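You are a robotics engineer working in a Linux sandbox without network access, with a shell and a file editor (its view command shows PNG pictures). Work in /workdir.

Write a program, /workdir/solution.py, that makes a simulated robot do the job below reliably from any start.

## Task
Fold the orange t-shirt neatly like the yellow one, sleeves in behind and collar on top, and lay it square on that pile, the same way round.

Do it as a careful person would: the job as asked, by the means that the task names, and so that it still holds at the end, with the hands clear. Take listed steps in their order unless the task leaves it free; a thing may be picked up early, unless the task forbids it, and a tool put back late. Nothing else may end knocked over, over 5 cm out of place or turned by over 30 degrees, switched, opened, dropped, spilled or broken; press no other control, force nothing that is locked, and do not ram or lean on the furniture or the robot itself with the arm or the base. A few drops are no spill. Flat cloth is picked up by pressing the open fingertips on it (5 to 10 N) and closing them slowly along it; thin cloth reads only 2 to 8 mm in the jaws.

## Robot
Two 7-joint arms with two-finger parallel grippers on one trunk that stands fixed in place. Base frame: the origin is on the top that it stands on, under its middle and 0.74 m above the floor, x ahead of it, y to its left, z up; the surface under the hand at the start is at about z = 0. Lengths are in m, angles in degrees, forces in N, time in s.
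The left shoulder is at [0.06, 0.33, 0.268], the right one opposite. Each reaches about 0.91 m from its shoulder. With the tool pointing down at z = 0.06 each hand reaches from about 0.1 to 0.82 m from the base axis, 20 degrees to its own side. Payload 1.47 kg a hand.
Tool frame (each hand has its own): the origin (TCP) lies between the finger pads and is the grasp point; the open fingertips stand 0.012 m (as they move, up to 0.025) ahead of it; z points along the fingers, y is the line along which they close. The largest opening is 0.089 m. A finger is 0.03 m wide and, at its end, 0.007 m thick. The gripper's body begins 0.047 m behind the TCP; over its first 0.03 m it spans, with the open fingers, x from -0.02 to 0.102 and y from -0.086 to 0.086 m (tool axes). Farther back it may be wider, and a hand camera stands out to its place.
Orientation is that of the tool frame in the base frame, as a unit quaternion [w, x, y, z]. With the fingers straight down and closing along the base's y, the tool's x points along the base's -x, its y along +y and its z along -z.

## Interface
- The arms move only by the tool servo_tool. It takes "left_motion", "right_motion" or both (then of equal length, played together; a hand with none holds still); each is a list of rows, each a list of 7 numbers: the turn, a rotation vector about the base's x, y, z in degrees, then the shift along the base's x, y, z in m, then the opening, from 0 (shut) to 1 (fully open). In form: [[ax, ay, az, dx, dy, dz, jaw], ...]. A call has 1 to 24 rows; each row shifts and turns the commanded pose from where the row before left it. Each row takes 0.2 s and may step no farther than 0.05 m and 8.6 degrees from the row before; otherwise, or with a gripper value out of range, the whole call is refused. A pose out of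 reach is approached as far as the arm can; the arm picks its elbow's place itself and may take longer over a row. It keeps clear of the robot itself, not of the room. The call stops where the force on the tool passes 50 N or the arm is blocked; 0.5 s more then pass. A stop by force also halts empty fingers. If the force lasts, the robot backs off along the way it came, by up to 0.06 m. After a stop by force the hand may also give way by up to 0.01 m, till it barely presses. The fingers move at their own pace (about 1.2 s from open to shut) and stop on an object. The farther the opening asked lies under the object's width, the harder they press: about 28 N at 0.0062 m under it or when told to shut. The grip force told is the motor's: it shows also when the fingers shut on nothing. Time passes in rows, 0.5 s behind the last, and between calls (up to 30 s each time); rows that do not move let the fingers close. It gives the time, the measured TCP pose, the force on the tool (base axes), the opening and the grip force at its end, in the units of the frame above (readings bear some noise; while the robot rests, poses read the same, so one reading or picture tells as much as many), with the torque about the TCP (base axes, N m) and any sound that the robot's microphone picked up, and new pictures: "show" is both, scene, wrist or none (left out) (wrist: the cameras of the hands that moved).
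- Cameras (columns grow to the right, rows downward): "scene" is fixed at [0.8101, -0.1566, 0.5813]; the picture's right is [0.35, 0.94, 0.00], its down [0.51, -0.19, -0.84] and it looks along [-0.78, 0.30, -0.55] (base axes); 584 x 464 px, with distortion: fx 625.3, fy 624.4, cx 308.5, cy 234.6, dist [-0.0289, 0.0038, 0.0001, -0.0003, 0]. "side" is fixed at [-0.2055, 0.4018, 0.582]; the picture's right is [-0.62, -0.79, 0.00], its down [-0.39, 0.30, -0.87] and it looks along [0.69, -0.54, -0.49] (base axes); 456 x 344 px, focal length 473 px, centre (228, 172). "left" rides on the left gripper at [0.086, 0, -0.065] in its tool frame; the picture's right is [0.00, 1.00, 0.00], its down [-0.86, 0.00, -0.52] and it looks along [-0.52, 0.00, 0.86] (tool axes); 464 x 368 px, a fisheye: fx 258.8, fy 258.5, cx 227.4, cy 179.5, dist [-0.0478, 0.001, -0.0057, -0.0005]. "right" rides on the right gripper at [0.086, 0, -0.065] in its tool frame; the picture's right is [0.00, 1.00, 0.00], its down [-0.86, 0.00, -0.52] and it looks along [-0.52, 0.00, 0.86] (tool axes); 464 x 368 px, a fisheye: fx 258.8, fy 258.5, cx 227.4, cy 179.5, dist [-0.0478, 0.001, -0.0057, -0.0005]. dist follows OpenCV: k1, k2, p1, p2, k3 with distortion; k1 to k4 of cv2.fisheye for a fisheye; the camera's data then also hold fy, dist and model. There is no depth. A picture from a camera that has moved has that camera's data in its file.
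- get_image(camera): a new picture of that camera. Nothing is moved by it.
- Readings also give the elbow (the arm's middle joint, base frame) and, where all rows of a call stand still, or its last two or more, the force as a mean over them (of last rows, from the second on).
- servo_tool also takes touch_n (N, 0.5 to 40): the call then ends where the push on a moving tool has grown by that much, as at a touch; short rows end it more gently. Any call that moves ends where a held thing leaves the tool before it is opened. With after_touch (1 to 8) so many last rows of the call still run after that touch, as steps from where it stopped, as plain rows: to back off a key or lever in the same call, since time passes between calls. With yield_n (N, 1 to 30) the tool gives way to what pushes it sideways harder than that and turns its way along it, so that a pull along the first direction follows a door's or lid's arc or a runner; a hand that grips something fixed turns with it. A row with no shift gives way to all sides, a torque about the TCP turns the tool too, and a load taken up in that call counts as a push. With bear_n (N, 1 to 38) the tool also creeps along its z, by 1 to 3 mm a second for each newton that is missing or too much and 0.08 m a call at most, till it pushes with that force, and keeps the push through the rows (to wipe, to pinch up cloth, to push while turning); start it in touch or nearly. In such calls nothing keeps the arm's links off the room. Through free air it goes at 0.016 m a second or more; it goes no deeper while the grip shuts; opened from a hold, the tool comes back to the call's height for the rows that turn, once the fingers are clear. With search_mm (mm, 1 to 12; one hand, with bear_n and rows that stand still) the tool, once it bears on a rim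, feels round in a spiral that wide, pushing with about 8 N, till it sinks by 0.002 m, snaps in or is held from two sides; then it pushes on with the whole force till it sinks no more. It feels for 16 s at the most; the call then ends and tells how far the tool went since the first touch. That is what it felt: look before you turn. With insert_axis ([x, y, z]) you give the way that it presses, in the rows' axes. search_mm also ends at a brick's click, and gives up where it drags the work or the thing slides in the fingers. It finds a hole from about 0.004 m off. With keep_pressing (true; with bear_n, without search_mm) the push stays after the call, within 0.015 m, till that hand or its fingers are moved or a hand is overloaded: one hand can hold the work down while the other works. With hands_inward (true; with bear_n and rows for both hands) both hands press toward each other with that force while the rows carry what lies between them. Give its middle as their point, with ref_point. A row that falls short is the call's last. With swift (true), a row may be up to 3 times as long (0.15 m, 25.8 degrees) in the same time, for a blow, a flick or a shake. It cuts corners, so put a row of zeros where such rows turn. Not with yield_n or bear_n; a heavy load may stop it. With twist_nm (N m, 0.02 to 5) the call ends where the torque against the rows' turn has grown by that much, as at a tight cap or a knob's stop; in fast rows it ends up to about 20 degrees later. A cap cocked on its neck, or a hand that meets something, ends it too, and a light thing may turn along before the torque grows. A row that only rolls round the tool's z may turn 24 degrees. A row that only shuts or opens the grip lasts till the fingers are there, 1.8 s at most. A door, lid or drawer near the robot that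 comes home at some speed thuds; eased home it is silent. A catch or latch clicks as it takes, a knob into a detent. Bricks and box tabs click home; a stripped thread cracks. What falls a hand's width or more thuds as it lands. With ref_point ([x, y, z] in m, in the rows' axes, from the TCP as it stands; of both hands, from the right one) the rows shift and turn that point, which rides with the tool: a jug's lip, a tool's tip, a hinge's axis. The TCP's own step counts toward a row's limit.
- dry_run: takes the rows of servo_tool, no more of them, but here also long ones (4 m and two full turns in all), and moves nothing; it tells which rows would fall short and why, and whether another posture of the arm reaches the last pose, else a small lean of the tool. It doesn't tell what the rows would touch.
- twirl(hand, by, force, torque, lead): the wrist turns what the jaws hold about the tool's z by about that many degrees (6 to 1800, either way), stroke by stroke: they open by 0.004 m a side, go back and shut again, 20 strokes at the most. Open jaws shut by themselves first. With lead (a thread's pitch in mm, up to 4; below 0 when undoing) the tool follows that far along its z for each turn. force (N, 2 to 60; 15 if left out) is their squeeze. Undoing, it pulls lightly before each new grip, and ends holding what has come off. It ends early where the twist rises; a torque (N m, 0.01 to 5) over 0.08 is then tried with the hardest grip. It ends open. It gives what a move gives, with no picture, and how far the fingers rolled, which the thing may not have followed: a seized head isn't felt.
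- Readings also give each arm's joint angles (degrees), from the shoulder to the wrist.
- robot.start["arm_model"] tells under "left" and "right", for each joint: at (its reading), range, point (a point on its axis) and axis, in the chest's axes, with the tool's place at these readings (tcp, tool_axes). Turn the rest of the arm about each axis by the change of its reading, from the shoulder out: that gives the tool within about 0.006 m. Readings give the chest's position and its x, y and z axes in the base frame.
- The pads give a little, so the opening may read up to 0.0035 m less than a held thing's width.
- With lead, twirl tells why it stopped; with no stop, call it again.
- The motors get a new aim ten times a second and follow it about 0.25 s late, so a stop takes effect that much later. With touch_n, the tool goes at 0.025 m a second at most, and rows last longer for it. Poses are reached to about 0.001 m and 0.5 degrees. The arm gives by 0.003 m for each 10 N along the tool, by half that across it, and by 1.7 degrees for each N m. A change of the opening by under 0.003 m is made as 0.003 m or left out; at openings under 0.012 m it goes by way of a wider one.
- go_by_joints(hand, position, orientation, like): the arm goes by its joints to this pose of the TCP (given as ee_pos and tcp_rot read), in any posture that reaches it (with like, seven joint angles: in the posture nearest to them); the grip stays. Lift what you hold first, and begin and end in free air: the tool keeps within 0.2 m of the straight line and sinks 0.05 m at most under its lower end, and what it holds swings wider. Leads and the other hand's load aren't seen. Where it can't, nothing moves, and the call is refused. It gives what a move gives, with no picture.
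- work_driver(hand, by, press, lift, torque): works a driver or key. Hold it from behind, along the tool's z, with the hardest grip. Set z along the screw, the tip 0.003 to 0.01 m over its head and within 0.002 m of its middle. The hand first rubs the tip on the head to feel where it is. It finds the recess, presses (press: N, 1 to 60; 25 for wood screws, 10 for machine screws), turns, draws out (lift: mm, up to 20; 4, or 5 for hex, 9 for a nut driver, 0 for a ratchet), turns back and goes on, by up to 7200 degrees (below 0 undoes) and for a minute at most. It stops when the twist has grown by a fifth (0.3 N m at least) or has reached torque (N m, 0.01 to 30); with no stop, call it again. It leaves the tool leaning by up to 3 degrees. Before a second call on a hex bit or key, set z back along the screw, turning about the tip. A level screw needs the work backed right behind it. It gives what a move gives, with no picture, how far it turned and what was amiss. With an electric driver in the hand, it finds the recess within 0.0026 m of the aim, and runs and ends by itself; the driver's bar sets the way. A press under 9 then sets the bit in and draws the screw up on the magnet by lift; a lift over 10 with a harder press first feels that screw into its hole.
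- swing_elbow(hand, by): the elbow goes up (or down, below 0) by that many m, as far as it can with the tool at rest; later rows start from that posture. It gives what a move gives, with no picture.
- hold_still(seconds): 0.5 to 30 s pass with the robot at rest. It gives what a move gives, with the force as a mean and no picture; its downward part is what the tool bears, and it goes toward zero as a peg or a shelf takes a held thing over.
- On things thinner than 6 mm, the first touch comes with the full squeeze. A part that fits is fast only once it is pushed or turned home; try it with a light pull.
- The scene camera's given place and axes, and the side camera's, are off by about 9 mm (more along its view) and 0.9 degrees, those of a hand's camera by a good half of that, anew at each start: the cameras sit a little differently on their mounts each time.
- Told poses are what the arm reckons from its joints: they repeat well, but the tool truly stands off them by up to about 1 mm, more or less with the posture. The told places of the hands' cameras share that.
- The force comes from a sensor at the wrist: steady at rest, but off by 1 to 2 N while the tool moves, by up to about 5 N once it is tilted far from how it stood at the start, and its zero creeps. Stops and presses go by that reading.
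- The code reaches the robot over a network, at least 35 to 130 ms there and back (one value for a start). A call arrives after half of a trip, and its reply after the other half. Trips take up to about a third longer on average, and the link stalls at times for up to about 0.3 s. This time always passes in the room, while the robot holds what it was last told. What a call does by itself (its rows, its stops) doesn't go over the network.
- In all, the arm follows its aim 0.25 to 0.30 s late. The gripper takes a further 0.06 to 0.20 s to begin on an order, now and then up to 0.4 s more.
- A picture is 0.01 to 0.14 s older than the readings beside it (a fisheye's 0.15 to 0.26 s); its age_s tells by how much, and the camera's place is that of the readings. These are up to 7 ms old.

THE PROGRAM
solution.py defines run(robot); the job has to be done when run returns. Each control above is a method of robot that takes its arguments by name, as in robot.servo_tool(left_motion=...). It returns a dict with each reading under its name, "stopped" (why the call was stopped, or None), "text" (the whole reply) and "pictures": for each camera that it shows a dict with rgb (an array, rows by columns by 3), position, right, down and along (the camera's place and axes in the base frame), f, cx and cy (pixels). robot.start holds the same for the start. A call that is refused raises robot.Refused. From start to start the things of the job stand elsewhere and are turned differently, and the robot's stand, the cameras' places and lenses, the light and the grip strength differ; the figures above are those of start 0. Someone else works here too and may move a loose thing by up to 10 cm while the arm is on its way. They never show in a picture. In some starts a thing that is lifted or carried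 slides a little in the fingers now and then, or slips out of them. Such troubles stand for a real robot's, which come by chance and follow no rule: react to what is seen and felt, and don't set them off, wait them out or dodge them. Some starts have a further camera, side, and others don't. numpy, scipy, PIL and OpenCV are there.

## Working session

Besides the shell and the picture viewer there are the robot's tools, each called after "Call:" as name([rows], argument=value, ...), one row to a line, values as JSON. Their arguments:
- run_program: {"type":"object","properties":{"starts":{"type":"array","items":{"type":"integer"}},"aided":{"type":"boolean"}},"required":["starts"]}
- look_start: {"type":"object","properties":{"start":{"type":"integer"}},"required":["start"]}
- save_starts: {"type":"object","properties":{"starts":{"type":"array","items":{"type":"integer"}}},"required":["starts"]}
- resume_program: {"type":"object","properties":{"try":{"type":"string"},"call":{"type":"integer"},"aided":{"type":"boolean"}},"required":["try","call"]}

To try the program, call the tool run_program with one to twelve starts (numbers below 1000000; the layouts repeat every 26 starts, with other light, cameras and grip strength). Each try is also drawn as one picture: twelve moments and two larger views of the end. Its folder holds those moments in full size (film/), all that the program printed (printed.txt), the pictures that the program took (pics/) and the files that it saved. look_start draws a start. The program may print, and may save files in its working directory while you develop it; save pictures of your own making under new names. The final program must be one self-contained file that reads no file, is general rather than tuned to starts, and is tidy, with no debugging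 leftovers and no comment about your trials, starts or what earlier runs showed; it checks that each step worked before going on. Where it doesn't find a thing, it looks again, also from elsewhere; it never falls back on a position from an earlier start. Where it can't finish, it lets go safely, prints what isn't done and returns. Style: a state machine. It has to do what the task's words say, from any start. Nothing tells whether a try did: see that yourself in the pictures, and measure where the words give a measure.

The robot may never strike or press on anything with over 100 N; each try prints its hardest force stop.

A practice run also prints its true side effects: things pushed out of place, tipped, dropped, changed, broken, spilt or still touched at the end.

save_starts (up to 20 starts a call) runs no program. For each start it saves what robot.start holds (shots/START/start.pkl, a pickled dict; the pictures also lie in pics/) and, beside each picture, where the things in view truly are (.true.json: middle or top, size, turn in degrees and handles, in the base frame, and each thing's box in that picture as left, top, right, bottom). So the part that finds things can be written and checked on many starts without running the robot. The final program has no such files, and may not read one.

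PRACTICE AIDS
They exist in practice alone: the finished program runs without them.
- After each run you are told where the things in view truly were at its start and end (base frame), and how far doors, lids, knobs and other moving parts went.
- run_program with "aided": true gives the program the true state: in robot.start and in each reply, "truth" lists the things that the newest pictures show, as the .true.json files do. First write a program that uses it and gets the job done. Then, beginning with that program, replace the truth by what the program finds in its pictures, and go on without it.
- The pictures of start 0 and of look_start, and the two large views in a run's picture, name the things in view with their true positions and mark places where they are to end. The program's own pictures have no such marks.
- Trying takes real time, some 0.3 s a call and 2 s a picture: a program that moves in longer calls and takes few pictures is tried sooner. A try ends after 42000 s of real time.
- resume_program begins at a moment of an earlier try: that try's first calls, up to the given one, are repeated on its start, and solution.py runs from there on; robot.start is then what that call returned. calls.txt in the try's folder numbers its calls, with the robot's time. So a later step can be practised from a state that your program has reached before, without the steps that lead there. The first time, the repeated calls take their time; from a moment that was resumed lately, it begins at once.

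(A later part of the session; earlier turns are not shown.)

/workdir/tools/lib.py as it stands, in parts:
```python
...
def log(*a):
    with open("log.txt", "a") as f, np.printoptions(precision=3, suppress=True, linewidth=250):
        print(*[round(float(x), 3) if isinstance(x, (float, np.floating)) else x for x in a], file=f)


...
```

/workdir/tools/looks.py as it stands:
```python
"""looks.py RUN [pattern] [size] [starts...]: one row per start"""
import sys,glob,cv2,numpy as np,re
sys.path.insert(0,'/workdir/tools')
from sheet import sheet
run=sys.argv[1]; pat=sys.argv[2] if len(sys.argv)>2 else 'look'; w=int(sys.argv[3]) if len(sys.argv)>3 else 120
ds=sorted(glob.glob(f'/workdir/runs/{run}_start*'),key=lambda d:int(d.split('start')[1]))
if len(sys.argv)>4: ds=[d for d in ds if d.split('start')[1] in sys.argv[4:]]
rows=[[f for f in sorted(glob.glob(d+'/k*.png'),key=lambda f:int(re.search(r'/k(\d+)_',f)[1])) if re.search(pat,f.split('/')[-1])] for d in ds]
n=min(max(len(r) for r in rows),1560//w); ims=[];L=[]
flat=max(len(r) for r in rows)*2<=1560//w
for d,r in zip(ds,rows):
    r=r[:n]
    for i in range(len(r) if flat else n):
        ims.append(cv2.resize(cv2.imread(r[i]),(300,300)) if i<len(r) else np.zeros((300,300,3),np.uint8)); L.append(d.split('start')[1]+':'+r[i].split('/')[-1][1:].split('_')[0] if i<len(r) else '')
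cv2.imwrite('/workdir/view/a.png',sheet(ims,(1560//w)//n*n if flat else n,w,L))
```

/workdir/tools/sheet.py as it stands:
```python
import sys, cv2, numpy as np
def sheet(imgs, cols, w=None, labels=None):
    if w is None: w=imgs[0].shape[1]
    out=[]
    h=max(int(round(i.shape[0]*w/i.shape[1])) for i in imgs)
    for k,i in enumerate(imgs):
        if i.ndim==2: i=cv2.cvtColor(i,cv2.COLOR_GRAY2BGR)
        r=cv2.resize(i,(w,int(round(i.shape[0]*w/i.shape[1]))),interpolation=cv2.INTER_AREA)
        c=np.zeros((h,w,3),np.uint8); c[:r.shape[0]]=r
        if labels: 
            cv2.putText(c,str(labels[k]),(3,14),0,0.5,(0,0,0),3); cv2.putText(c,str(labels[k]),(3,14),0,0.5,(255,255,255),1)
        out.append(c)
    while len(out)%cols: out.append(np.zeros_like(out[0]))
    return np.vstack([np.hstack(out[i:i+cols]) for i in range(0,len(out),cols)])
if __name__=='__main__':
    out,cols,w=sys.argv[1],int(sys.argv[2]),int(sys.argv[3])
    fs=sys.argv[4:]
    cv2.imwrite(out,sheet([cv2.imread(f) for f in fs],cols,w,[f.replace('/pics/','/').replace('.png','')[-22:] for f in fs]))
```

Call:
run_program(starts=[0,2,3,6,7,8,9,10,13,16,17,23])

```text
start 0: the program ran to its end; ended at 299 s after 201 calls; force stops 0; side effects: none; picture: runs/017_start0/film.png
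truly, at the start (base frame, m): orange t-shirt middle [0.342, 0.033, 0.026], its own corners (two of the hem, then the upper outer ends) [[0.361, 0.034, 0.001], [0.306, 0.072, 0.001], [0.271, 0.095, 0.005], [0.433, -0.006, 0.001]], the middle of its top edge [0.293, 0.137, 0.001], 24% lying open; folded yellow t-shirt middle [0.396, -0.349, 0.031], turned -71.0 degrees; folded white t-shirt middle [0.405, -0.339, 0.01], turned -74.0 degrees; wringer leaflet middle [0.751, 0.01, 0.133], turned 90.0 degrees
truly, at the end (base frame, m): orange t-shirt middle [0.345, -0.01, 0.006], its own corners (two of the hem, then the upper outer ends) [[0.324, 0.252, 0.002], [0.568, 0.086, 0.002], [0.461, -0.178, 0.015], [0.093, 0.024, 0.005]], the middle of its top edge [0.314, -0.067, 0.009], 80% lying open

start 2: the program ran to its end; ended at 279 s after 180 calls; force stops 0; side effects: none; picture: runs/017_start2/film.png
truly, at the start (base frame, m): orange t-shirt middle [0.265, -0.059, 0.026], its own corners (two of the hem, then the upper outer ends) [[0.281, -0.071, 0.001], [0.264, -0.006, 0.001], [0.253, 0.035, 0.005], [0.308, -0.148, 0.001]], the middle of its top edge [0.297, 0.051, 0.001], 24% lying open; folded yellow t-shirt middle [0.285, -0.428, 0.031], turned -85.0 degrees; folded white t-shirt middle [0.297, -0.42, 0.01], turned -88.0 degrees; wringer leaflet middle [0.701, -0.09, 0.133], turned 90.0 degrees
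truly, at the end (base frame, m): orange t-shirt middle [0.374, 0.181, 0.007], its own corners (two of the hem, then the upper outer ends) [[0.157, 0.051, 0.006], [0.408, -0.036, 0.002], [0.579, 0.158, 0.006], [0.239, 0.348, 0.01]], the middle of its top edge [0.465, 0.271, 0.032], 72% lying open

start 3: the program ran to its end; ended at 302 s after 200 calls; force stops 0; side effects: none; picture: runs/017_start3/film.png
truly, at the start (base frame, m): orange t-shirt middle [0.299, 0.054, 0.026], its own corners (two of the hem, then the upper outer ends) [[0.318, 0.05, 0.001], [0.276, 0.102, 0.001], [0.249, 0.135, 0.005], [0.375, -0.009, 0.001]], the middle of its top edge [0.283, 0.168, 0.001], 24% lying open; folded yellow t-shirt middle [0.29, -0.279, 0.031], turned -80.0 degrees; folded white t-shirt middle [0.3, -0.267, 0.01], turned -82.0 degrees; wringer leaflet middle [0.701, 0.01, 0.133], turned 90.0 degrees
truly, at the end (base frame, m): orange t-shirt middle [0.317, 0.198, 0.006], its own corners (two of the hem, then the upper outer ends) [[0.528, 0.373, 0.009], [0.23, 0.444, 0.004], [0.136, 0.149, 0.001], [0.457, 0.073, 0.001]], the middle of its top edge [0.272, 0.008, 0.003], 89% lying open

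start 6: the program ran to its end; ended at 315 s after 198 calls; force stops 0; side effects: none; picture: runs/017_start6/film.png
truly, at the start (base frame, m): orange t-shirt middle [0.37, 0.028, 0.026], its own corners (two of the hem, then the upper outer ends) [[0.387, 0.02, 0.001], [0.358, 0.081, 0.001], [0.34, 0.119, 0.005], [0.429, -0.051, 0.001]], the middle of its top edge [0.38, 0.143, 0.001], 24% lying open; folded yellow t-shirt middle [0.257, -0.198, 0.031], turned -93.0 degrees; folded white t-shirt middle [0.267, -0.197, 0.01], turned -95.0 degrees
truly, at the end (base frame, m): orange t-shirt middle [0.408, 0.176, 0.006], its own corners (two of the hem, then the upper outer ends) [[0.163, 0.109, 0.006], [0.251, 0.394, 0.01], [0.451, 0.128, 0.001], [0.456, -0.049, 0.006]], the middle of its top edge [0.618, 0.152, 0.002], 76% lying open

start 7: the program ran to its end; ended at 303 s after 196 calls; force stops 0; side effects: none; picture: runs/017_start7/film.png
truly, at the start (base frame, m): orange t-shirt middle [0.204, 0.036, 0.026], its own corners (two of the hem, then the upper outer ends) [[0.185, 0.04, 0.001], [0.226, -0.012, 0.001], [0.253, -0.045, 0.005], [0.129, 0.1, 0.001]], the middle of its top edge [0.219, -0.078, 0.001], 24% lying open; folded yellow t-shirt middle [0.384, 0.343, 0.031], turned 123.0 degrees; folded white t-shirt middle [0.379, 0.338, 0.01], turned 120.0 degrees
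truly, at the end (base frame, m): orange t-shirt middle [0.371, -0.074, 0.006], its own corners (two of the hem, then the upper outer ends) [[0.157, -0.206, 0.002], [0.158, -0.039, 0.015], [0.446, -0.081, 0.015], [0.466, -0.216, 0.001]], the middle of its top edge [0.569, -0.052, 0.002], 70% lying open; folded white t-shirt middle [0.379, 0.338, 0.01], turned 120.0 degrees; folded yellow t-shirt middle [0.384, 0.343, 0.031], turned 123.0 degrees

start 8: the program ran to its end; ended at 235 s after 177 calls; force stops 0; side effects: none; picture: runs/017_start8/film.png
truly, at the start (base frame, m): orange t-shirt middle [0.215, -0.137, 0.026], its own corners (two of the hem, then the upper outer ends) [[0.232, -0.144, 0.001], [0.2, -0.086, 0.001], [0.179, -0.049, 0.005], [0.279, -0.213, 0.001]], the middle of its top edge [0.218, -0.022, 0.001], 24% lying open; wringer leaflet middle [0.701, -0.19, 0.133], turned 90.0 degrees; folded yellow t-shirt middle [0.354, -0.469, 0.031], turned -77.0 degrees; folded white t-shirt middle [0.364, -0.457, 0.01], turned -79.0 degrees
truly, at the end (base frame, m): orange t-shirt middle [0.306, 0.106, 0.007], its own corners (two of the hem, then the upper outer ends) [[0.477, 0.293, 0.01], [0.185, 0.324, 0.002], [0.181, 0.097, 0.024], [0.474, 0.064, 0.015]], the middle of its top edge [0.275, -0.066, 0.013], 79% lying open

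start 9: the program ran to its end; ended at 300 s after 204 calls; force stops 0; side effects: none; picture: runs/017_start9/film.png
truly, at the start (base frame, m): orange t-shirt middle [0.235, -0.003, 0.026], its own corners (two of the hem, then the upper outer ends) [[0.249, -0.016, 0.001], [0.241, 0.051, 0.001], [0.235, 0.092, 0.005], [0.266, -0.096, 0.001]], the middle of its top edge [0.281, 0.103, 0.001], 24% lying open; folded yellow t-shirt middle [0.396, -0.289, 0.031], turned -90.0 degrees; folded white t-shirt middle [0.406, -0.286, 0.01], turned -93.0 degrees; wringer leaflet middle [0.751, -0.04, 0.133], turned 90.0 degrees
truly, at the end (base frame, m): orange t-shirt middle [0.344, 0.187, 0.006], its own corners (two of the hem, then the upper outer ends) [[0.543, 0.335, 0.002], [0.541, 0.04, 0.002], [0.278, -0.024, 0.016], [0.263, 0.367, 0.001]], the middle of its top edge [0.274, 0.183, 0.006], 78% lying open

start 10: the program ran to its end; ended at 293 s after 200 calls; force stops 0; side effects: none; picture: runs/017_start10/film.png
truly, at the start (base frame, m): orange t-shirt middle [0.289, 0.163, 0.026], its own corners (two of the hem, then the upper outer ends) [[0.308, 0.165, 0.001], [0.254, 0.203, 0.001], [0.219, 0.227, 0.005], [0.38, 0.123, 0.001]], the middle of its top edge [0.242, 0.268, 0.001], 24% lying open; wringer leaflet middle [0.701, 0.11, 0.133], turned 90.0 degrees; folded yellow t-shirt middle [0.26, -0.164, 0.031], turned -59.0 degrees; folded white t-shirt middle [0.266, -0.159, 0.01], turned -62.0 degrees
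truly, at the end (base frame, m): orange t-shirt middle [0.34, 0.273, 0.007], its own corners (two of the hem, then the upper outer ends) [[0.183, 0.431, 0.009], [0.174, 0.137, 0.017], [0.426, 0.097, 0.029], [0.437, 0.43, 0.001]], the middle of its top edge [0.523, 0.273, 0.003], 76% lying open

start 13: the program ran to its end; ended at 296 s after 208 calls; force stops 0; side effects: none; picture: runs/017_start13/film.png
truly, at the start (base frame, m): orange t-shirt middle [0.199, -0.074, 0.026], its own corners (two of the hem, then the upper outer ends) [[0.183, -0.063, 0.001], [0.202, -0.127, 0.001], [0.215, -0.167, 0.005], [0.153, 0.014, 0.001]], the middle of its top edge [0.171, -0.185, 0.001], 24% lying open; folded yellow t-shirt middle [0.371, 0.132, 0.031], turned 82.0 degrees; folded white t-shirt middle [0.361, 0.135, 0.01], turned 80.0 degrees
truly, at the end (base frame, m): orange t-shirt middle [0.36, -0.183, 0.007], its own corners (two of the hem, then the upper outer ends) [[0.183, -0.011, 0.023], [0.15, -0.324, 0.017], [0.487, -0.343, 0.025], [0.503, -0.053, 0.022]], the middle of its top edge [0.532, -0.193, 0.002], 81% lying open

start 16: the program ran to its end; ended at 299 s after 195 calls; force stops 0; side effects: none; picture: runs/017_start16/film.png
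truly, at the start (base frame, m): orange t-shirt middle [0.176, 0.129, 0.026], its own corners (two of the hem, then the upper outer ends) [[0.157, 0.133, 0.001], [0.199, 0.081, 0.001], [0.225, 0.048, 0.005], [0.1, 0.193, 0.001]], the middle of its top edge [0.192, 0.015, 0.001], 24% lying open; folded yellow t-shirt middle [0.327, 0.442, 0.031], turned 81.0 degrees; folded white t-shirt middle [0.317, 0.445, 0.01], turned 78.0 degrees
truly, at the end (base frame, m): orange t-shirt middle [0.41, -0.196, 0.016], its own corners (two of the hem, then the upper outer ends) [[0.277, -0.234, 0.002], [0.278, -0.315, 0.006], [0.297, -0.036, 0.005], [0.554, -0.147, 0.003]], the middle of its top edge [0.546, -0.084, 0.008], 47% lying open; folded yellow t-shirt middle [0.327, 0.442, 0.031], turned 81.0 degrees; folded white t-shirt middle [0.317, 0.445, 0.01], turned 78.0 degrees

start 17: the program ran to its end; ended at 310 s after 206 calls; force stops 0; side effects: none; picture: runs/017_start17/film.png
truly, at the start (base frame, m): orange t-shirt middle [0.227, 0.125, 0.026], its own corners (two of the hem, then the upper outer ends) [[0.242, 0.113, 0.001], [0.225, 0.178, 0.001], [0.213, 0.219, 0.005], [0.271, 0.036, 0.001]], the middle of its top edge [0.257, 0.236, 0.001], 24% lying open; folded yellow t-shirt middle [0.245, -0.146, 0.031], turned -69.0 degrees; folded white t-shirt middle [0.254, -0.137, 0.01], turned -72.0 degrees; wringer leaflet middle [0.701, 0.11, 0.133], turned 90.0 degrees
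truly, at the end (base frame, m): orange t-shirt middle [0.344, 0.268, 0.006], its own corners (two of the hem, then the upper outer ends) [[0.186, 0.442, 0.005], [0.188, 0.134, 0.015], [0.466, 0.076, 0.01], [0.426, 0.436, 0.001]], the middle of its top edge [0.534, 0.255, 0.002], 83% lying open

start 23: the program ran to its end; ended at 333 s after 205 calls; force stops 0; side effects: none; picture: runs/017_start23/film.png
truly, at the start (base frame, m): orange t-shirt middle [0.348, 0.063, 0.026], its own corners (two of the hem, then the upper outer ends) [[0.367, 0.06, 0.001], [0.322, 0.109, 0.001], [0.293, 0.14, 0.005], [0.428, 0.005, 0.001]], the middle of its top edge [0.324, 0.175, 0.001], 24% lying open; folded yellow t-shirt middle [0.293, -0.345, 0.031], turned -120.0 degrees; folded white t-shirt middle [0.302, -0.342, 0.01], turned -122.0 degrees
truly, at the end (base frame, m): orange t-shirt middle [0.377, 0.133, 0.007], its own corners (two of the hem, then the upper outer ends) [[0.148, 0.149, 0.002], [0.293, 0.352, 0.013], [0.606, 0.192, 0.014], [0.318, 0.014, 0.001]], the middle of its top edge [0.504, -0.002, 0.002], 84% lying open
```

```bash
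cd /workdir; cat > tools/digest.sh <<'E'
#!/bin/bash
cd /workdir
for d in $(ls -d runs/$1_start* | sort -t t -k3 -n); do echo "${d##*start}: $(grep -h '^hang\|SETBACK\|^taut\|^STATE \(halve\|stack\|check\)\|^flap\|^part' $d/log.txt | awk '{printf "%s ", ($1=="hang")?$2:($1=="taut")?int($2*1000):($1=="STATE")?$2:($1=="flap")?"f":($1=="part")?"p":"!"$3$4$5}')"; done
E
chmod +x tools/digest.sh; tools/digest.sh 017; python tools/looks.py 017 look 111
```

```text
0: None 149 hem 149 shoulders 145 !clothslippedfrom None 182 hem 148 shoulders 143 
2: None 152 hem 147 !armscannotmake hem 168 !clothslippedfrom None !fingerscaughtno None 171 
3: None 144 hem 150 shoulders 163 !clothslippedfrom None 177 hem 112 hem 143 
6: None 146 hem 153 shoulders 160 !clothslippedfrom None 180 hem 162 !clothslippedfrom None 207 
7: None 142 hem 153 shoulders 158 !clothslippedfrom None 176 hem 149 f f !handfellshort f !armscannotmake f !armscannotmake f !armscannotmake 
8: None 147 hem 152 shoulders 129 !armscannotmake !armscannotmake !armscannotmake 
9: None 146 hem 136 shoulders 143 shoulders 135 hem 153 shoulders 140 
10: None 144 hem 143 shoulders 162 hem 147 shoulders 136 hem 147 
13: None 147 p hem 148 shoulders 145 !clothslippedfrom None 185 hem 171 None 156 
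16: None 157 !clothslippedfrom None 188 hem 179 hem 153 shoulders 146 !clothslippedfrom None 188 
17: None 143 hem 151 None 151 hem 150 shoulders p 139 hem 145 
23: None 148 hem 151 shoulders 140 hem 172 !clothslippedfrom hem 171 None 177 
```

View /workdir/view/a.png

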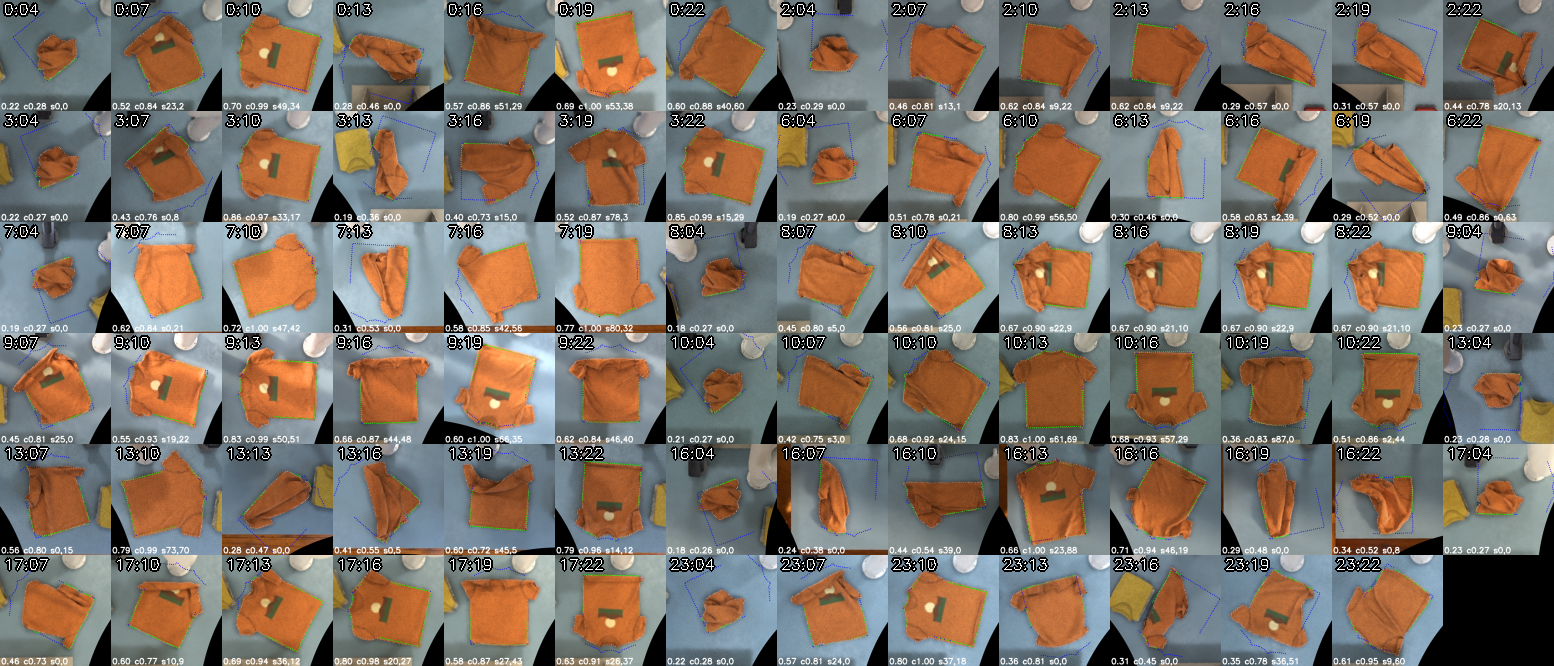

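```bash
cd /workdir; short(){ sed -E 's/ e\[[^]]*\] j\[[^]]*\]//g; s/stopped in row ([0-9]+) \((left|right) hand\):[^|]*/STOP\1\2 /' | cut -c1-170; }; for k in 0 3 7; do echo == $k; grep -m1 -A9 "^hang shoulders" runs/017_start$k/log.txt | short | tail -8; done; echo; echo == hem 23;  grep -m1 -A9 "^hang hem" runs/017_start23/log.txt | short | tail -8; echo == 7 fold; grep -A60 "^flap" runs/017_start7/log.txt | grep -v "pic\|STATE" | short | head -40
```

```text
== 0
  mv t=130  swift | l [420, 45, 83, 22, -23, -9] f[-1, 0, -1] w35.7 | r [166, 102, 81, 188, 4, 0] f[0, 0, 0] w36.1
  mv t=133  touch_n | l [419, 42, 32, 12, -24, -5] f[-1, 0, -1] w35.7 | r [168, 103, 30, 166, 0, 0] f[0, 0, 0] w36.1
  mv t=140  bear_n | l [419, 41, 30, 12, -23, -5] f[-2, 2, 10] w4.6 | r [168, 106, 28, 166, 0, 0] f[1, 1, 6] w4.9
  mv t=145  | l [354, 292, 436, 131, 2, -4] f[0, 0, -1] w4.2 | r [510, 89, 437, 309, 12, 16] f[0, 0, 0] w4.6
  mv t=147  | l [345, 275, 436, 149, 4, -2] f[0, 0, -1] w4.2 | r [557, 137, 438, 330, 21, 22] f[0, 0, 0] w4.6
  mv t=149 STOP7right | l [326, 288, 436, 149, 4, -3] f[0, 0, 0] w0.0 SHORT 27 | r [575, 124, 437, 330, 21, 22] f[1, 0, 0] w4.6 SHORT 28
  mv t=150  | l [329, 286, 436, 149, 4, -2] f[0, 0, 0] w0.0 | r [572, 127, 437, 330, 21, 22] f[1, 0, -1] w4.6
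taut 0.145
== 3
  mv t=133  swift | l [424, 42, 83, 21, -22, -8] f[0, 0, 0] w35.5 | r [170, 95, 80, 184, 4, 1] f[0, 0, 0] w35.5
  mv t=136  touch_n | l [423, 40, 32, 1, -18, 0] f[0, 1, 0] w35.5 | r [168, 96, 31, 173, 5, -1] f[0, 0, 0] w35.5
  mv t=143  bear_n | l [423, 39, 30, 1, -18, 0] f[0, 3, 8] w5.1 | r [169, 98, 28, 173, 5, 0] f[0, 1, 7] w3.9
  mv t=148  | l [537, 178, 438, 90, 2, -5] f[0, 0, 0] w4.7 | r [539, -80, 437, 269, 3, 5] f[0, 0, 0] w3.5
  mv t=150 STOP9left | l [538, 218, 438, 90, 2, -6] f[0, 0, 0] w0.0 | r [539, -120, 436, 270, 3, 5] f[0, 0, -1] w3.5 SHORT 10
  mv t=151  | l [537, 214, 437, 90, 2, -5] f[0, 0, 0] w0.0 | r [538, -116, 436, 270, 3, 5] f[0, 0, -1] w3.5
taut 0.163
  mv t=154  | l [181, 204, 42, 90, -3, 22] f[0, 0, 0] w0.0 | r [173, -110, 41, 270, 16, -8] f[0, 0, 0] w3.5
== 7
  mv t=132  touch_n | l [162, -108, 30, 209, -2, -2] f[0, 0, 1] w35.5 | r [405, -35, 32, 175, -22, 2] f[0, 0, 0] w35.5
  mv t=139  bear_n | l [162, -110, 28, 209, -2, -1] f[0, 1, 7] w4.8 | r [405, -33, 30, 175, -21, 2] f[-1, 1, 9] w4.1
  mv t=144  | l [135, 65, 437, 105, -2, 1] f[0, -1, 0] w4.4 | r [200, -175, 437, 106, -6, -5] f[-1, 0, 0] w3.7
  mv t=146 STOP9left | l [126, 100, 437, 105, -2, 1] f[0, 0, 0] w0.0 SHORT 18 | r [210, -210, 437, 106, -6, -5] f[0, 0, 0] w3.7 SHORT 19
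  mv t=147  | l [127, 97, 436, 105, -2, 1] f[0, 0, 0] w0.0 | r [209, -207, 437, 106, -6, -5] f[-1, 0, -1] w3.7
taut 0.158
  mv t=151  | l [474, 190, 41, 104, -2, 0] f[0, 0, 0] w0.0 | r [553, -115, 42, 109, 8, -1] f[0, 0, 1] w3.7
  mv t=153  | l [475, 190, 41, 104, -2, 0] f[0, 0, 0] w30.7 | r [553, -115, 42, 109, 8, -1] f[0, 0, 1] w30.7

== hem 23
  mv t=88  touch_n | l [415, 280, 30, 102, 0, -1] f[0, 0, 0] w35.7 | r [469, 20, 30, 281, 0, 1] f[0, 0, 0] w36.0
  mv t=95  bear_n | l [417, 280, 27, 102, 0, -1] f[-1, 0, 8] w3.5 | r [470, 21, 27, 282, 0, 1] f[-1, -1, 7] w4.9
  mv t=99  | l [138, 26, 488, 165, 1, -1] f[0, 0, -1] w3.5 | r [396, -45, 487, 345, -1, 0] f[0, 0, 0] w4.6
  mv t=101 STOP7left | l [119, 32, 488, 165, 1, -1] f[3, -1, 0] w3.5 SHORT 25 | r [417, -49, 486, 345, -1, 0] f[-3, 1, 0] w4.6 SHORT 24
  mv t=102  | l [121, 32, 488, 165, 1, -1] f[2, -1, 0] w3.5 | r [414, -49, 486, 345, -1, 1] f[-2, 0, 0] w4.6
taut 0.151
  mv t=106  | l [234, 429, 41, 163, -12, -8] f[2, -1, 0] w3.5 | r [513, 338, 43, 345, 20, 27] f[-2, 0, 0] w4.6
  mv t=108  | l [234, 430, 41, 163, -12, -8] f[0, -1, 0] w31.5 | r [514, 337, 42, 345, 20, 27] f[0, 0, 0] w31.1
== 7 fold
flap 1 hem 0.142 0.02 to 0.035
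choose [[0.4, 0.4]]
  mv t=263  swift | l [307, 503, 401, 215, 0, 0] f[0, 0, 0] w35.2 | r [183, 89, 80, 180, 0, 0] f[-1, 0, 1] w35.9
  mv t=266  touch_n | r [183, 88, 29, 180, 0, 0] f[0, 0, 0] w35.9
  mv t=272  bear_n | r [183, 89, 27, 180, 0, 0] f[-1, -2, 8] w4.4
  mv t=275  | r [183, -28, 40, 180, 0, 20] f[0, 0, 1] w4.1
  mv t=276  | r [183, -28, 40, 180, 0, 20] f[0, 0, 1] w31.1
  mv t=278  | r [183, -58, 110, 180, 0, 20] f[0, 0, 0] w31.1
  mv t=281  swift | l [332, -4, 493, 129, 11, -13] f[0, 0, 0] w88.8 | r [306, -502, 399, 145, 0, 0] f[-1, 0, 1] w88.4
  extents [[81, 87, 98, 120, 226, 187, 153], [151, 147, 150, 150, 192, 183, 177]] -0.022 0.416
flap 1 sleeve 0.212 0.276 to -0.005
choose [[0.4, 0.4]]
  mv t=284  swift | l [438, 160, 80, 0, 0, 0] f[0, 0, 0] w35.9 | r [306, -503, 401, 145, 0, 0] f[0, 0, 1] w35.5
elbow up 0 [0.147 0.345 0.552] None
  mv t=289  touch_n | l [437, 160, 29, 0, 0, 0] f[0, 0, 0] w35.9
  mv t=296  bear_n | l [438, 158, 27, 1, 0, 0] f[0, -1, 7] w3.0
  mv t=299  | l [439, -51, 66, 1, 0, 15] f[0, 0, 0] w3.0 SHORT 28
SETBACK a hand fell short
  mv t=301  | l [439, -51, 66, 1, -1, 15] f[0, 0, 0] w35.5
  mv t=302  | l [441, -49, 116, 1, 0, 14] f[0, 0, 0] w35.5 SHORT 24
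flap 1 sleeve 0.212 0.276 to -0.005
choose [[0.4, 0.4]]
dry left hand would fall short: row 1, 2, 3, 4, 12 (row 1: joint 1 at its end (1 is at the shoulder); short by 0.051 m and 0.0 degrees; another posture of the arm reaches
SETBACK the arms cannot make this move
  mv t=303  | l [442, -48, 140, 1, 0, 14] f[0, 0, 0] w35.5
flap 1 sleeve 0.212 0.276 to -0.005
choose [[0.4, 0.4]]
dry left hand would fall short: row 1, 2, 3, 11 (row 1: joint 1 at its end (1 is at the shoulder); short by 0.108 m and 0.0 degrees; another posture of the arm reaches th
SETBACK the arms cannot make this move
flap 1 sleeve 0.212 0.276 to -0.005
choose [[0.4, 0.4]]
dry left hand would fall short: row 1, 2, 3, 11 (row 1: joint 1 at its end (1 is at the shoulder); short by 0.108 m and 0.0 degrees; another posture of the arm reaches th
SETBACK the arms cannot make this move
```

```bash
cd /workdir; python - <<'E'
import sys,glob,cv2
sys.path.insert(0,'tools')
from sheet import sheet
L=['17:07','17:10','8:07','8:10','2:07','2:10','0:10','0:19','6:10','13:10','7:19','7:20','9:16','10:13','10:16']
ims=[cv2.imread(glob.glob('runs/017_start%s/k%s_*'%tuple(l.split(':')))[0]) for l in L]
cv2.imwrite('view/a.png',sheet(ims,5,300,L))
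E
```

```text
(no output)
```

View /workdir/view/a.png

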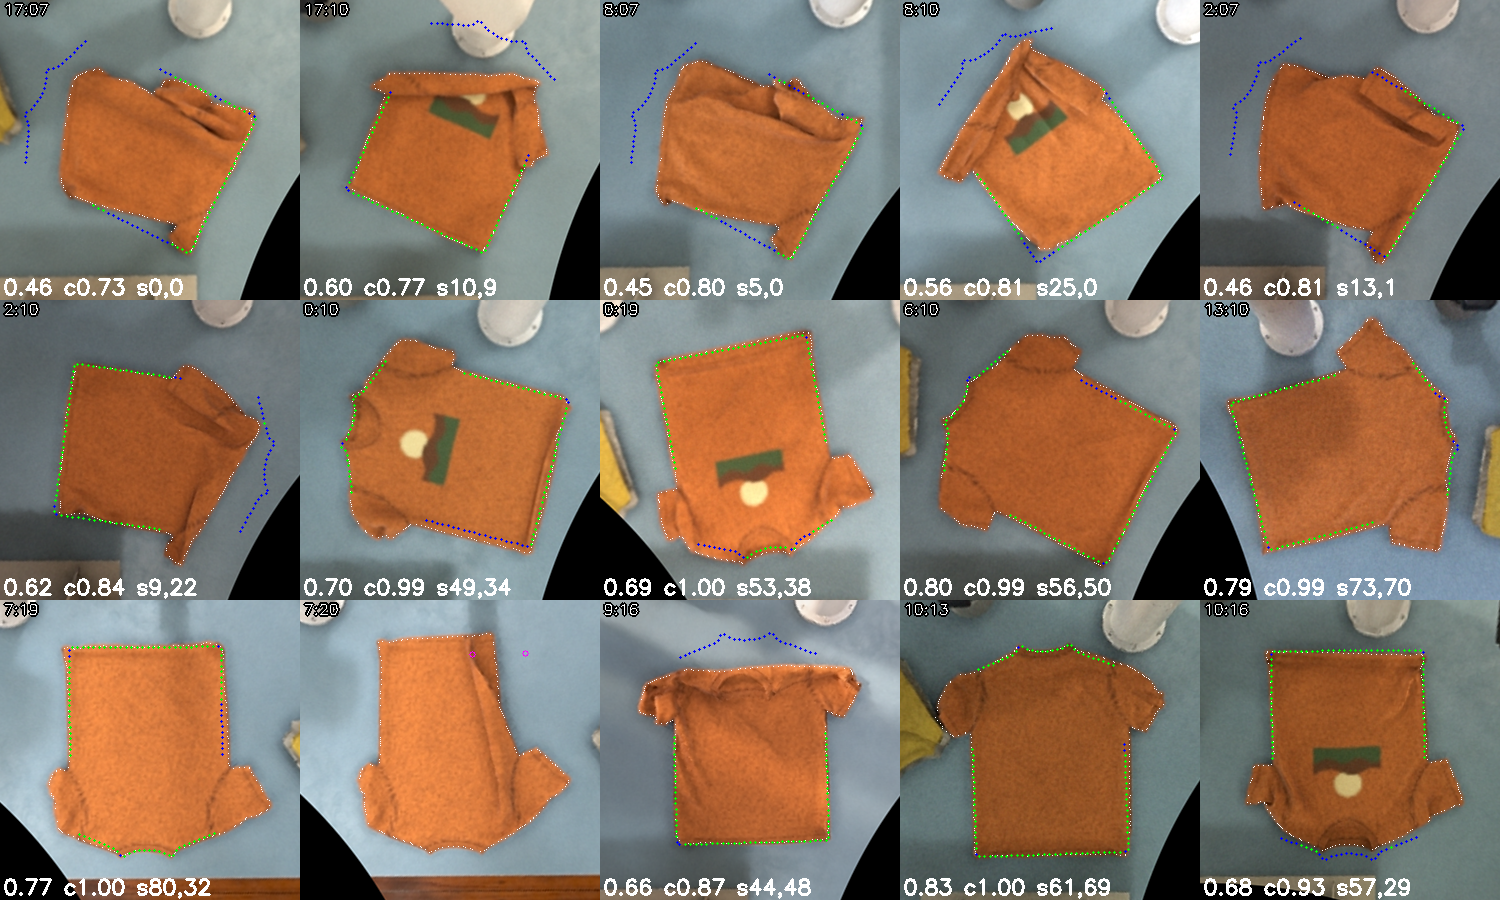

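```bash
cd /workdir; grep "^  mv" runs/017_start7/log.txt | tail -32 | grep -o "t=[0-9]*\|| l \[[^]]*\][^|]*" | paste - - 2>/dev/null | grep "| l" | sed -E 's/ f\[[^]]*\] w[0-9.]*//' | cut -c1-120 | tail -14; python - <<'E'
import re,glob,numpy as np,collections
np.set_printoptions(linewidth=200,suppress=True)
A={'l':[],'r':[]};S=collections.defaultdict(list)
for f in glob.glob('/workdir/runs/01[67]_start*/log.txt'):
    for l in open(f):
        if l.startswith('  mv'):
            for h,p,j in re.findall(r'\| ([lr]) (\[[^]]*\]).*?j(\[[^]]*\])',l):
                p=eval(p); j=eval(j); A[h].append(p+j)
                if abs(p[0]-360)<4 and abs(abs(p[1])-430)<4 and p[2]>480: S[h].append(j)
for h in A:
    a=np.array(A[h]); print(h,len(a)); print(np.percentile(a[:,6:],[0,1,10,50,90,99,100],axis=0).round().T)
    print('station2'); print(np.percentile(S[h],[0,5,25,50,75,95,100],axis=0).round().T[[0,1,2,4,6]], np.median(S[h],0))
E
grep -h "^dry" runs/017_start*/log.txt | sed -E 's/row [0-9, ]+\(row [0-9]+//; s/short by[^;]*;//' | cut -c1-170 | sort | uniq -c | sort -rn | head; grep -A3 "^STATE spread" runs/017_start8/log.txt | tail -9 | cut -c1-250; grep "^fit" runs/017_start10/log.txt | cut -c1-150
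```

```text
t=245	| l [143, 97, 112, 90, 17, 5] e[12, 45, 53] j[106, -36, -24, 167, -38, 57, 20] 
t=248	| l [319, 183, 492, 151, 10, -6] e[8, 50, 51] j[88, -45, -25, 106, -26, 104, 29] 
t=250	| l [360, 430, 493, 198, 16, 5] e[-1, 53, 47] j[64, -56, -29, 106, -42, 111, 43] 
t=252	| l [356, 349, 492, 184, 12, 1] e[2, 53, 49] j[72, -51, -29, 104, -35, 111, 39] 
t=259	| l [331, 5, 492, 130, 11, -13] e[12, 41, 55] j[106, -26, -38, 96, -21, 88, 17] 
t=263	| l [307, 503, 401, 215, 0, 0] e[-6, 53, 46] j[50, -58, -40, 114, -36, 113, 46] 
| l [332, -4, 493, 129, 11, -13] e[12, 40, 55] j[108, -25, -39, 95, -21, 88, 16] 	t=284
| l [438, 160, 80, 0, 0, 0] e[25, 54, 37] j[122, -71, -86, 133, -73, 80, -106] 	t=289
| l [437, 160, 29, 0, 0, 0] e[19, 36, 53] j[149, -20, -128, 139, -31, 32, -133]	t=296
| l [438, 158, 27, 1, 0, 0] e[20, 36, 53] j[150, -21, -128, 139, -32, 32, -131]	t=299
| l [439, -51, 66, 1, 0, 15] e[35, 30, 31] j[175, -82, -89, 93, -82, 106, -91] SHORT 28	t=301
| l [439, -51, 66, 1, -1, 15] e[35, 30, 31] j[175, -82, -89, 93, -82, 106, -91]	t=302
| l [441, -49, 116, 1, 0, 14] e[35, 30, 34] j[175, -76, -88, 91, -76, 106, -92] SHORT 24	t=303
| l [442, -48, 140, 1, 0, 14] e[34, 30, 37] j[175, -70, -89, 90, -71, 105, -93]	
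l 2592
[[-156. -102.  -20.   20.   65.  139.  175.]
 [ -91.  -64.  -44.  -31.   20.   62.   88.]
 [-163. -117.  -31.    0.   50.  140.  165.]
 [  44.   59.   81.  115.  169.  174.  181.]
 [ -82.  -54.  -23.    0.   26.   56.   67.]
 [  -2.   17.   30.   89.  110.  132.  146.]
 [-168. -149.  -73.    1.   70.  128.  159.]]
station2
[[-141.  -34.  -14.   -2.   20.   60.  128.]
 [ -66.  -50.  -41.  -38.  -37.  -37.   65.]
 [-163.  -28.  -18.   -9.   -2.    8.  154.]
 [ -54.  -35.  -18.   -8.   -2.    7.   37.]
 [ -37.   -7.    2.    8.   18.   36.   56.]] [ -2. -38.  -9. 110.  -8.  91.   8.]
r 2590
[[-150. -134. -100.   11.   58.  147.  175.]
 [-103.  -64.  -41.  -17.   40.   66.   74.]
 [-163. -112.  -29.   11.  136.  158.  166.]
 [  37.   47.   66.  110.  147.  179.  181.]
 [ -86.  -60.  -32.   -1.   29.   54.   80.]
 [  -4.    8.   28.   84.  106.  126.  144.]
 [-176. -150. -100.    7.   96.  128.  176.]]
station2
[[-143. -128.  -29.   -8.   11.   53.  122.]
 [ -74.  -50.  -39.  -37.  -37.   55.   60.]
 [-161.  -28.  -15.   -6.    5.  152.  155.]
 [ -65.  -43.  -24.   -9.   -2.   10.   24.]
 [ -24.  -10.    2.   10.   25.   44.   67.]] [ -8. -37.  -6. 110.  -9.  91.  10.]
     21 dry right hand would fall short: : the arm would meet the other arm;  another posture of the arm reaches the last pose)
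      3 dry left hand would fall short: : joint 1 at its end (1 is at the shoulder);  another posture of the arm reaches the last pose)
      2 dry right hand would fall short: : joint 1 at its end (1 is at the shoulder);  another posture of the arm reaches the last pose)
STATE spread 196.9
choose [[39.6, 6.8], [39.5, 6.6], [37.7, 6.7], [38.5, 7.7]]
dry right hand would fall short: row 5, 6, 7 (row 5: the arm would meet the other arm; short by 0.016 m and 0.0 degrees; another posture of the arm reaches the last pose)
dry right hand would fall short: row 5, 6, 7 (row 5: the arm would meet the other arm; short by 0.016 m and 0.0 degrees; another posture of the arm reaches the last pose)
--
STATE spread 215.2
choose [[42.4, 6.0], [40.4, 6.0], [39.0, 5.5], [39.1, 5.7]]
dry right hand would fall short: row 5, 6, 7 (row 5: the arm would meet the other arm; short by 0.019 m and 0.0 degrees; another posture of the arm reaches the last pose)
dry right hand would fall short: row 5, 6, 7 (row 5: the arm would meet the other arm; short by 0.019 m and 0.0 degrees; another posture of the arm reaches the last pose)
fit [  0.296   0.028 127.625] 0.215 0.274 [0. 0.] print False [0.  0.3 0.  0.  0.  0.  0.  0.8] foldcost 874.113
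fit [  0.419   0.377 242.059] 0.419 0.751 [2.72 0.  ] print False [1.  0.9 0.  0.  0.  0.  0.4 0.4] foldcost 745.898
fit [  0.429   0.39  239.159] 0.682 0.925 [24.28 14.72] print False [1.  0.8 0.6 0.  0.9 0.2 0.7 0.7] foldcost 933.238
fit [  0.525   0.167 181.998] 0.826 0.996 [60.72 68.84] print False [1.  0.8 0.8 0.8 0.9 0.7 0.9 0.7] foldcost 153.433
fit [0.151 0.268 0.456] 0.681 0.934 [57.32 29.36] print True [0.7 1.  0.1 0.1 0.4 0.5 0.8 0.9] foldcost 767.394
fit [  0.525   0.191 173.007] 0.361 0.825 [86.96  0.  ] print False [0.8 0.4 0.  0.  0.  0.3 0.7 0.1] foldcost 10.721
fit [  0.145   0.29  359.194] 0.511 0.857 [ 1.64 44.28] print True [0.9 1.  0.  0.  0.  0.7 0.2 0.7] foldcost 647.673
```

```bash
cd /workdir; ls; wc -l src/*
```

```text
old
pics
runs
shots
solution.py
src
start0
tools
view
   59 src/0_dev.py
   78 src/1_geometry.py
  185 src/2_model.py
  182 src/3_arms.py
  169 src/4_sight.py
  169 src/5_shirt.py
  147 src/6_plan.py
  103 src/7_eyes.py
  166 src/8_hands.py
  196 src/9_job.py
 1454 total
```

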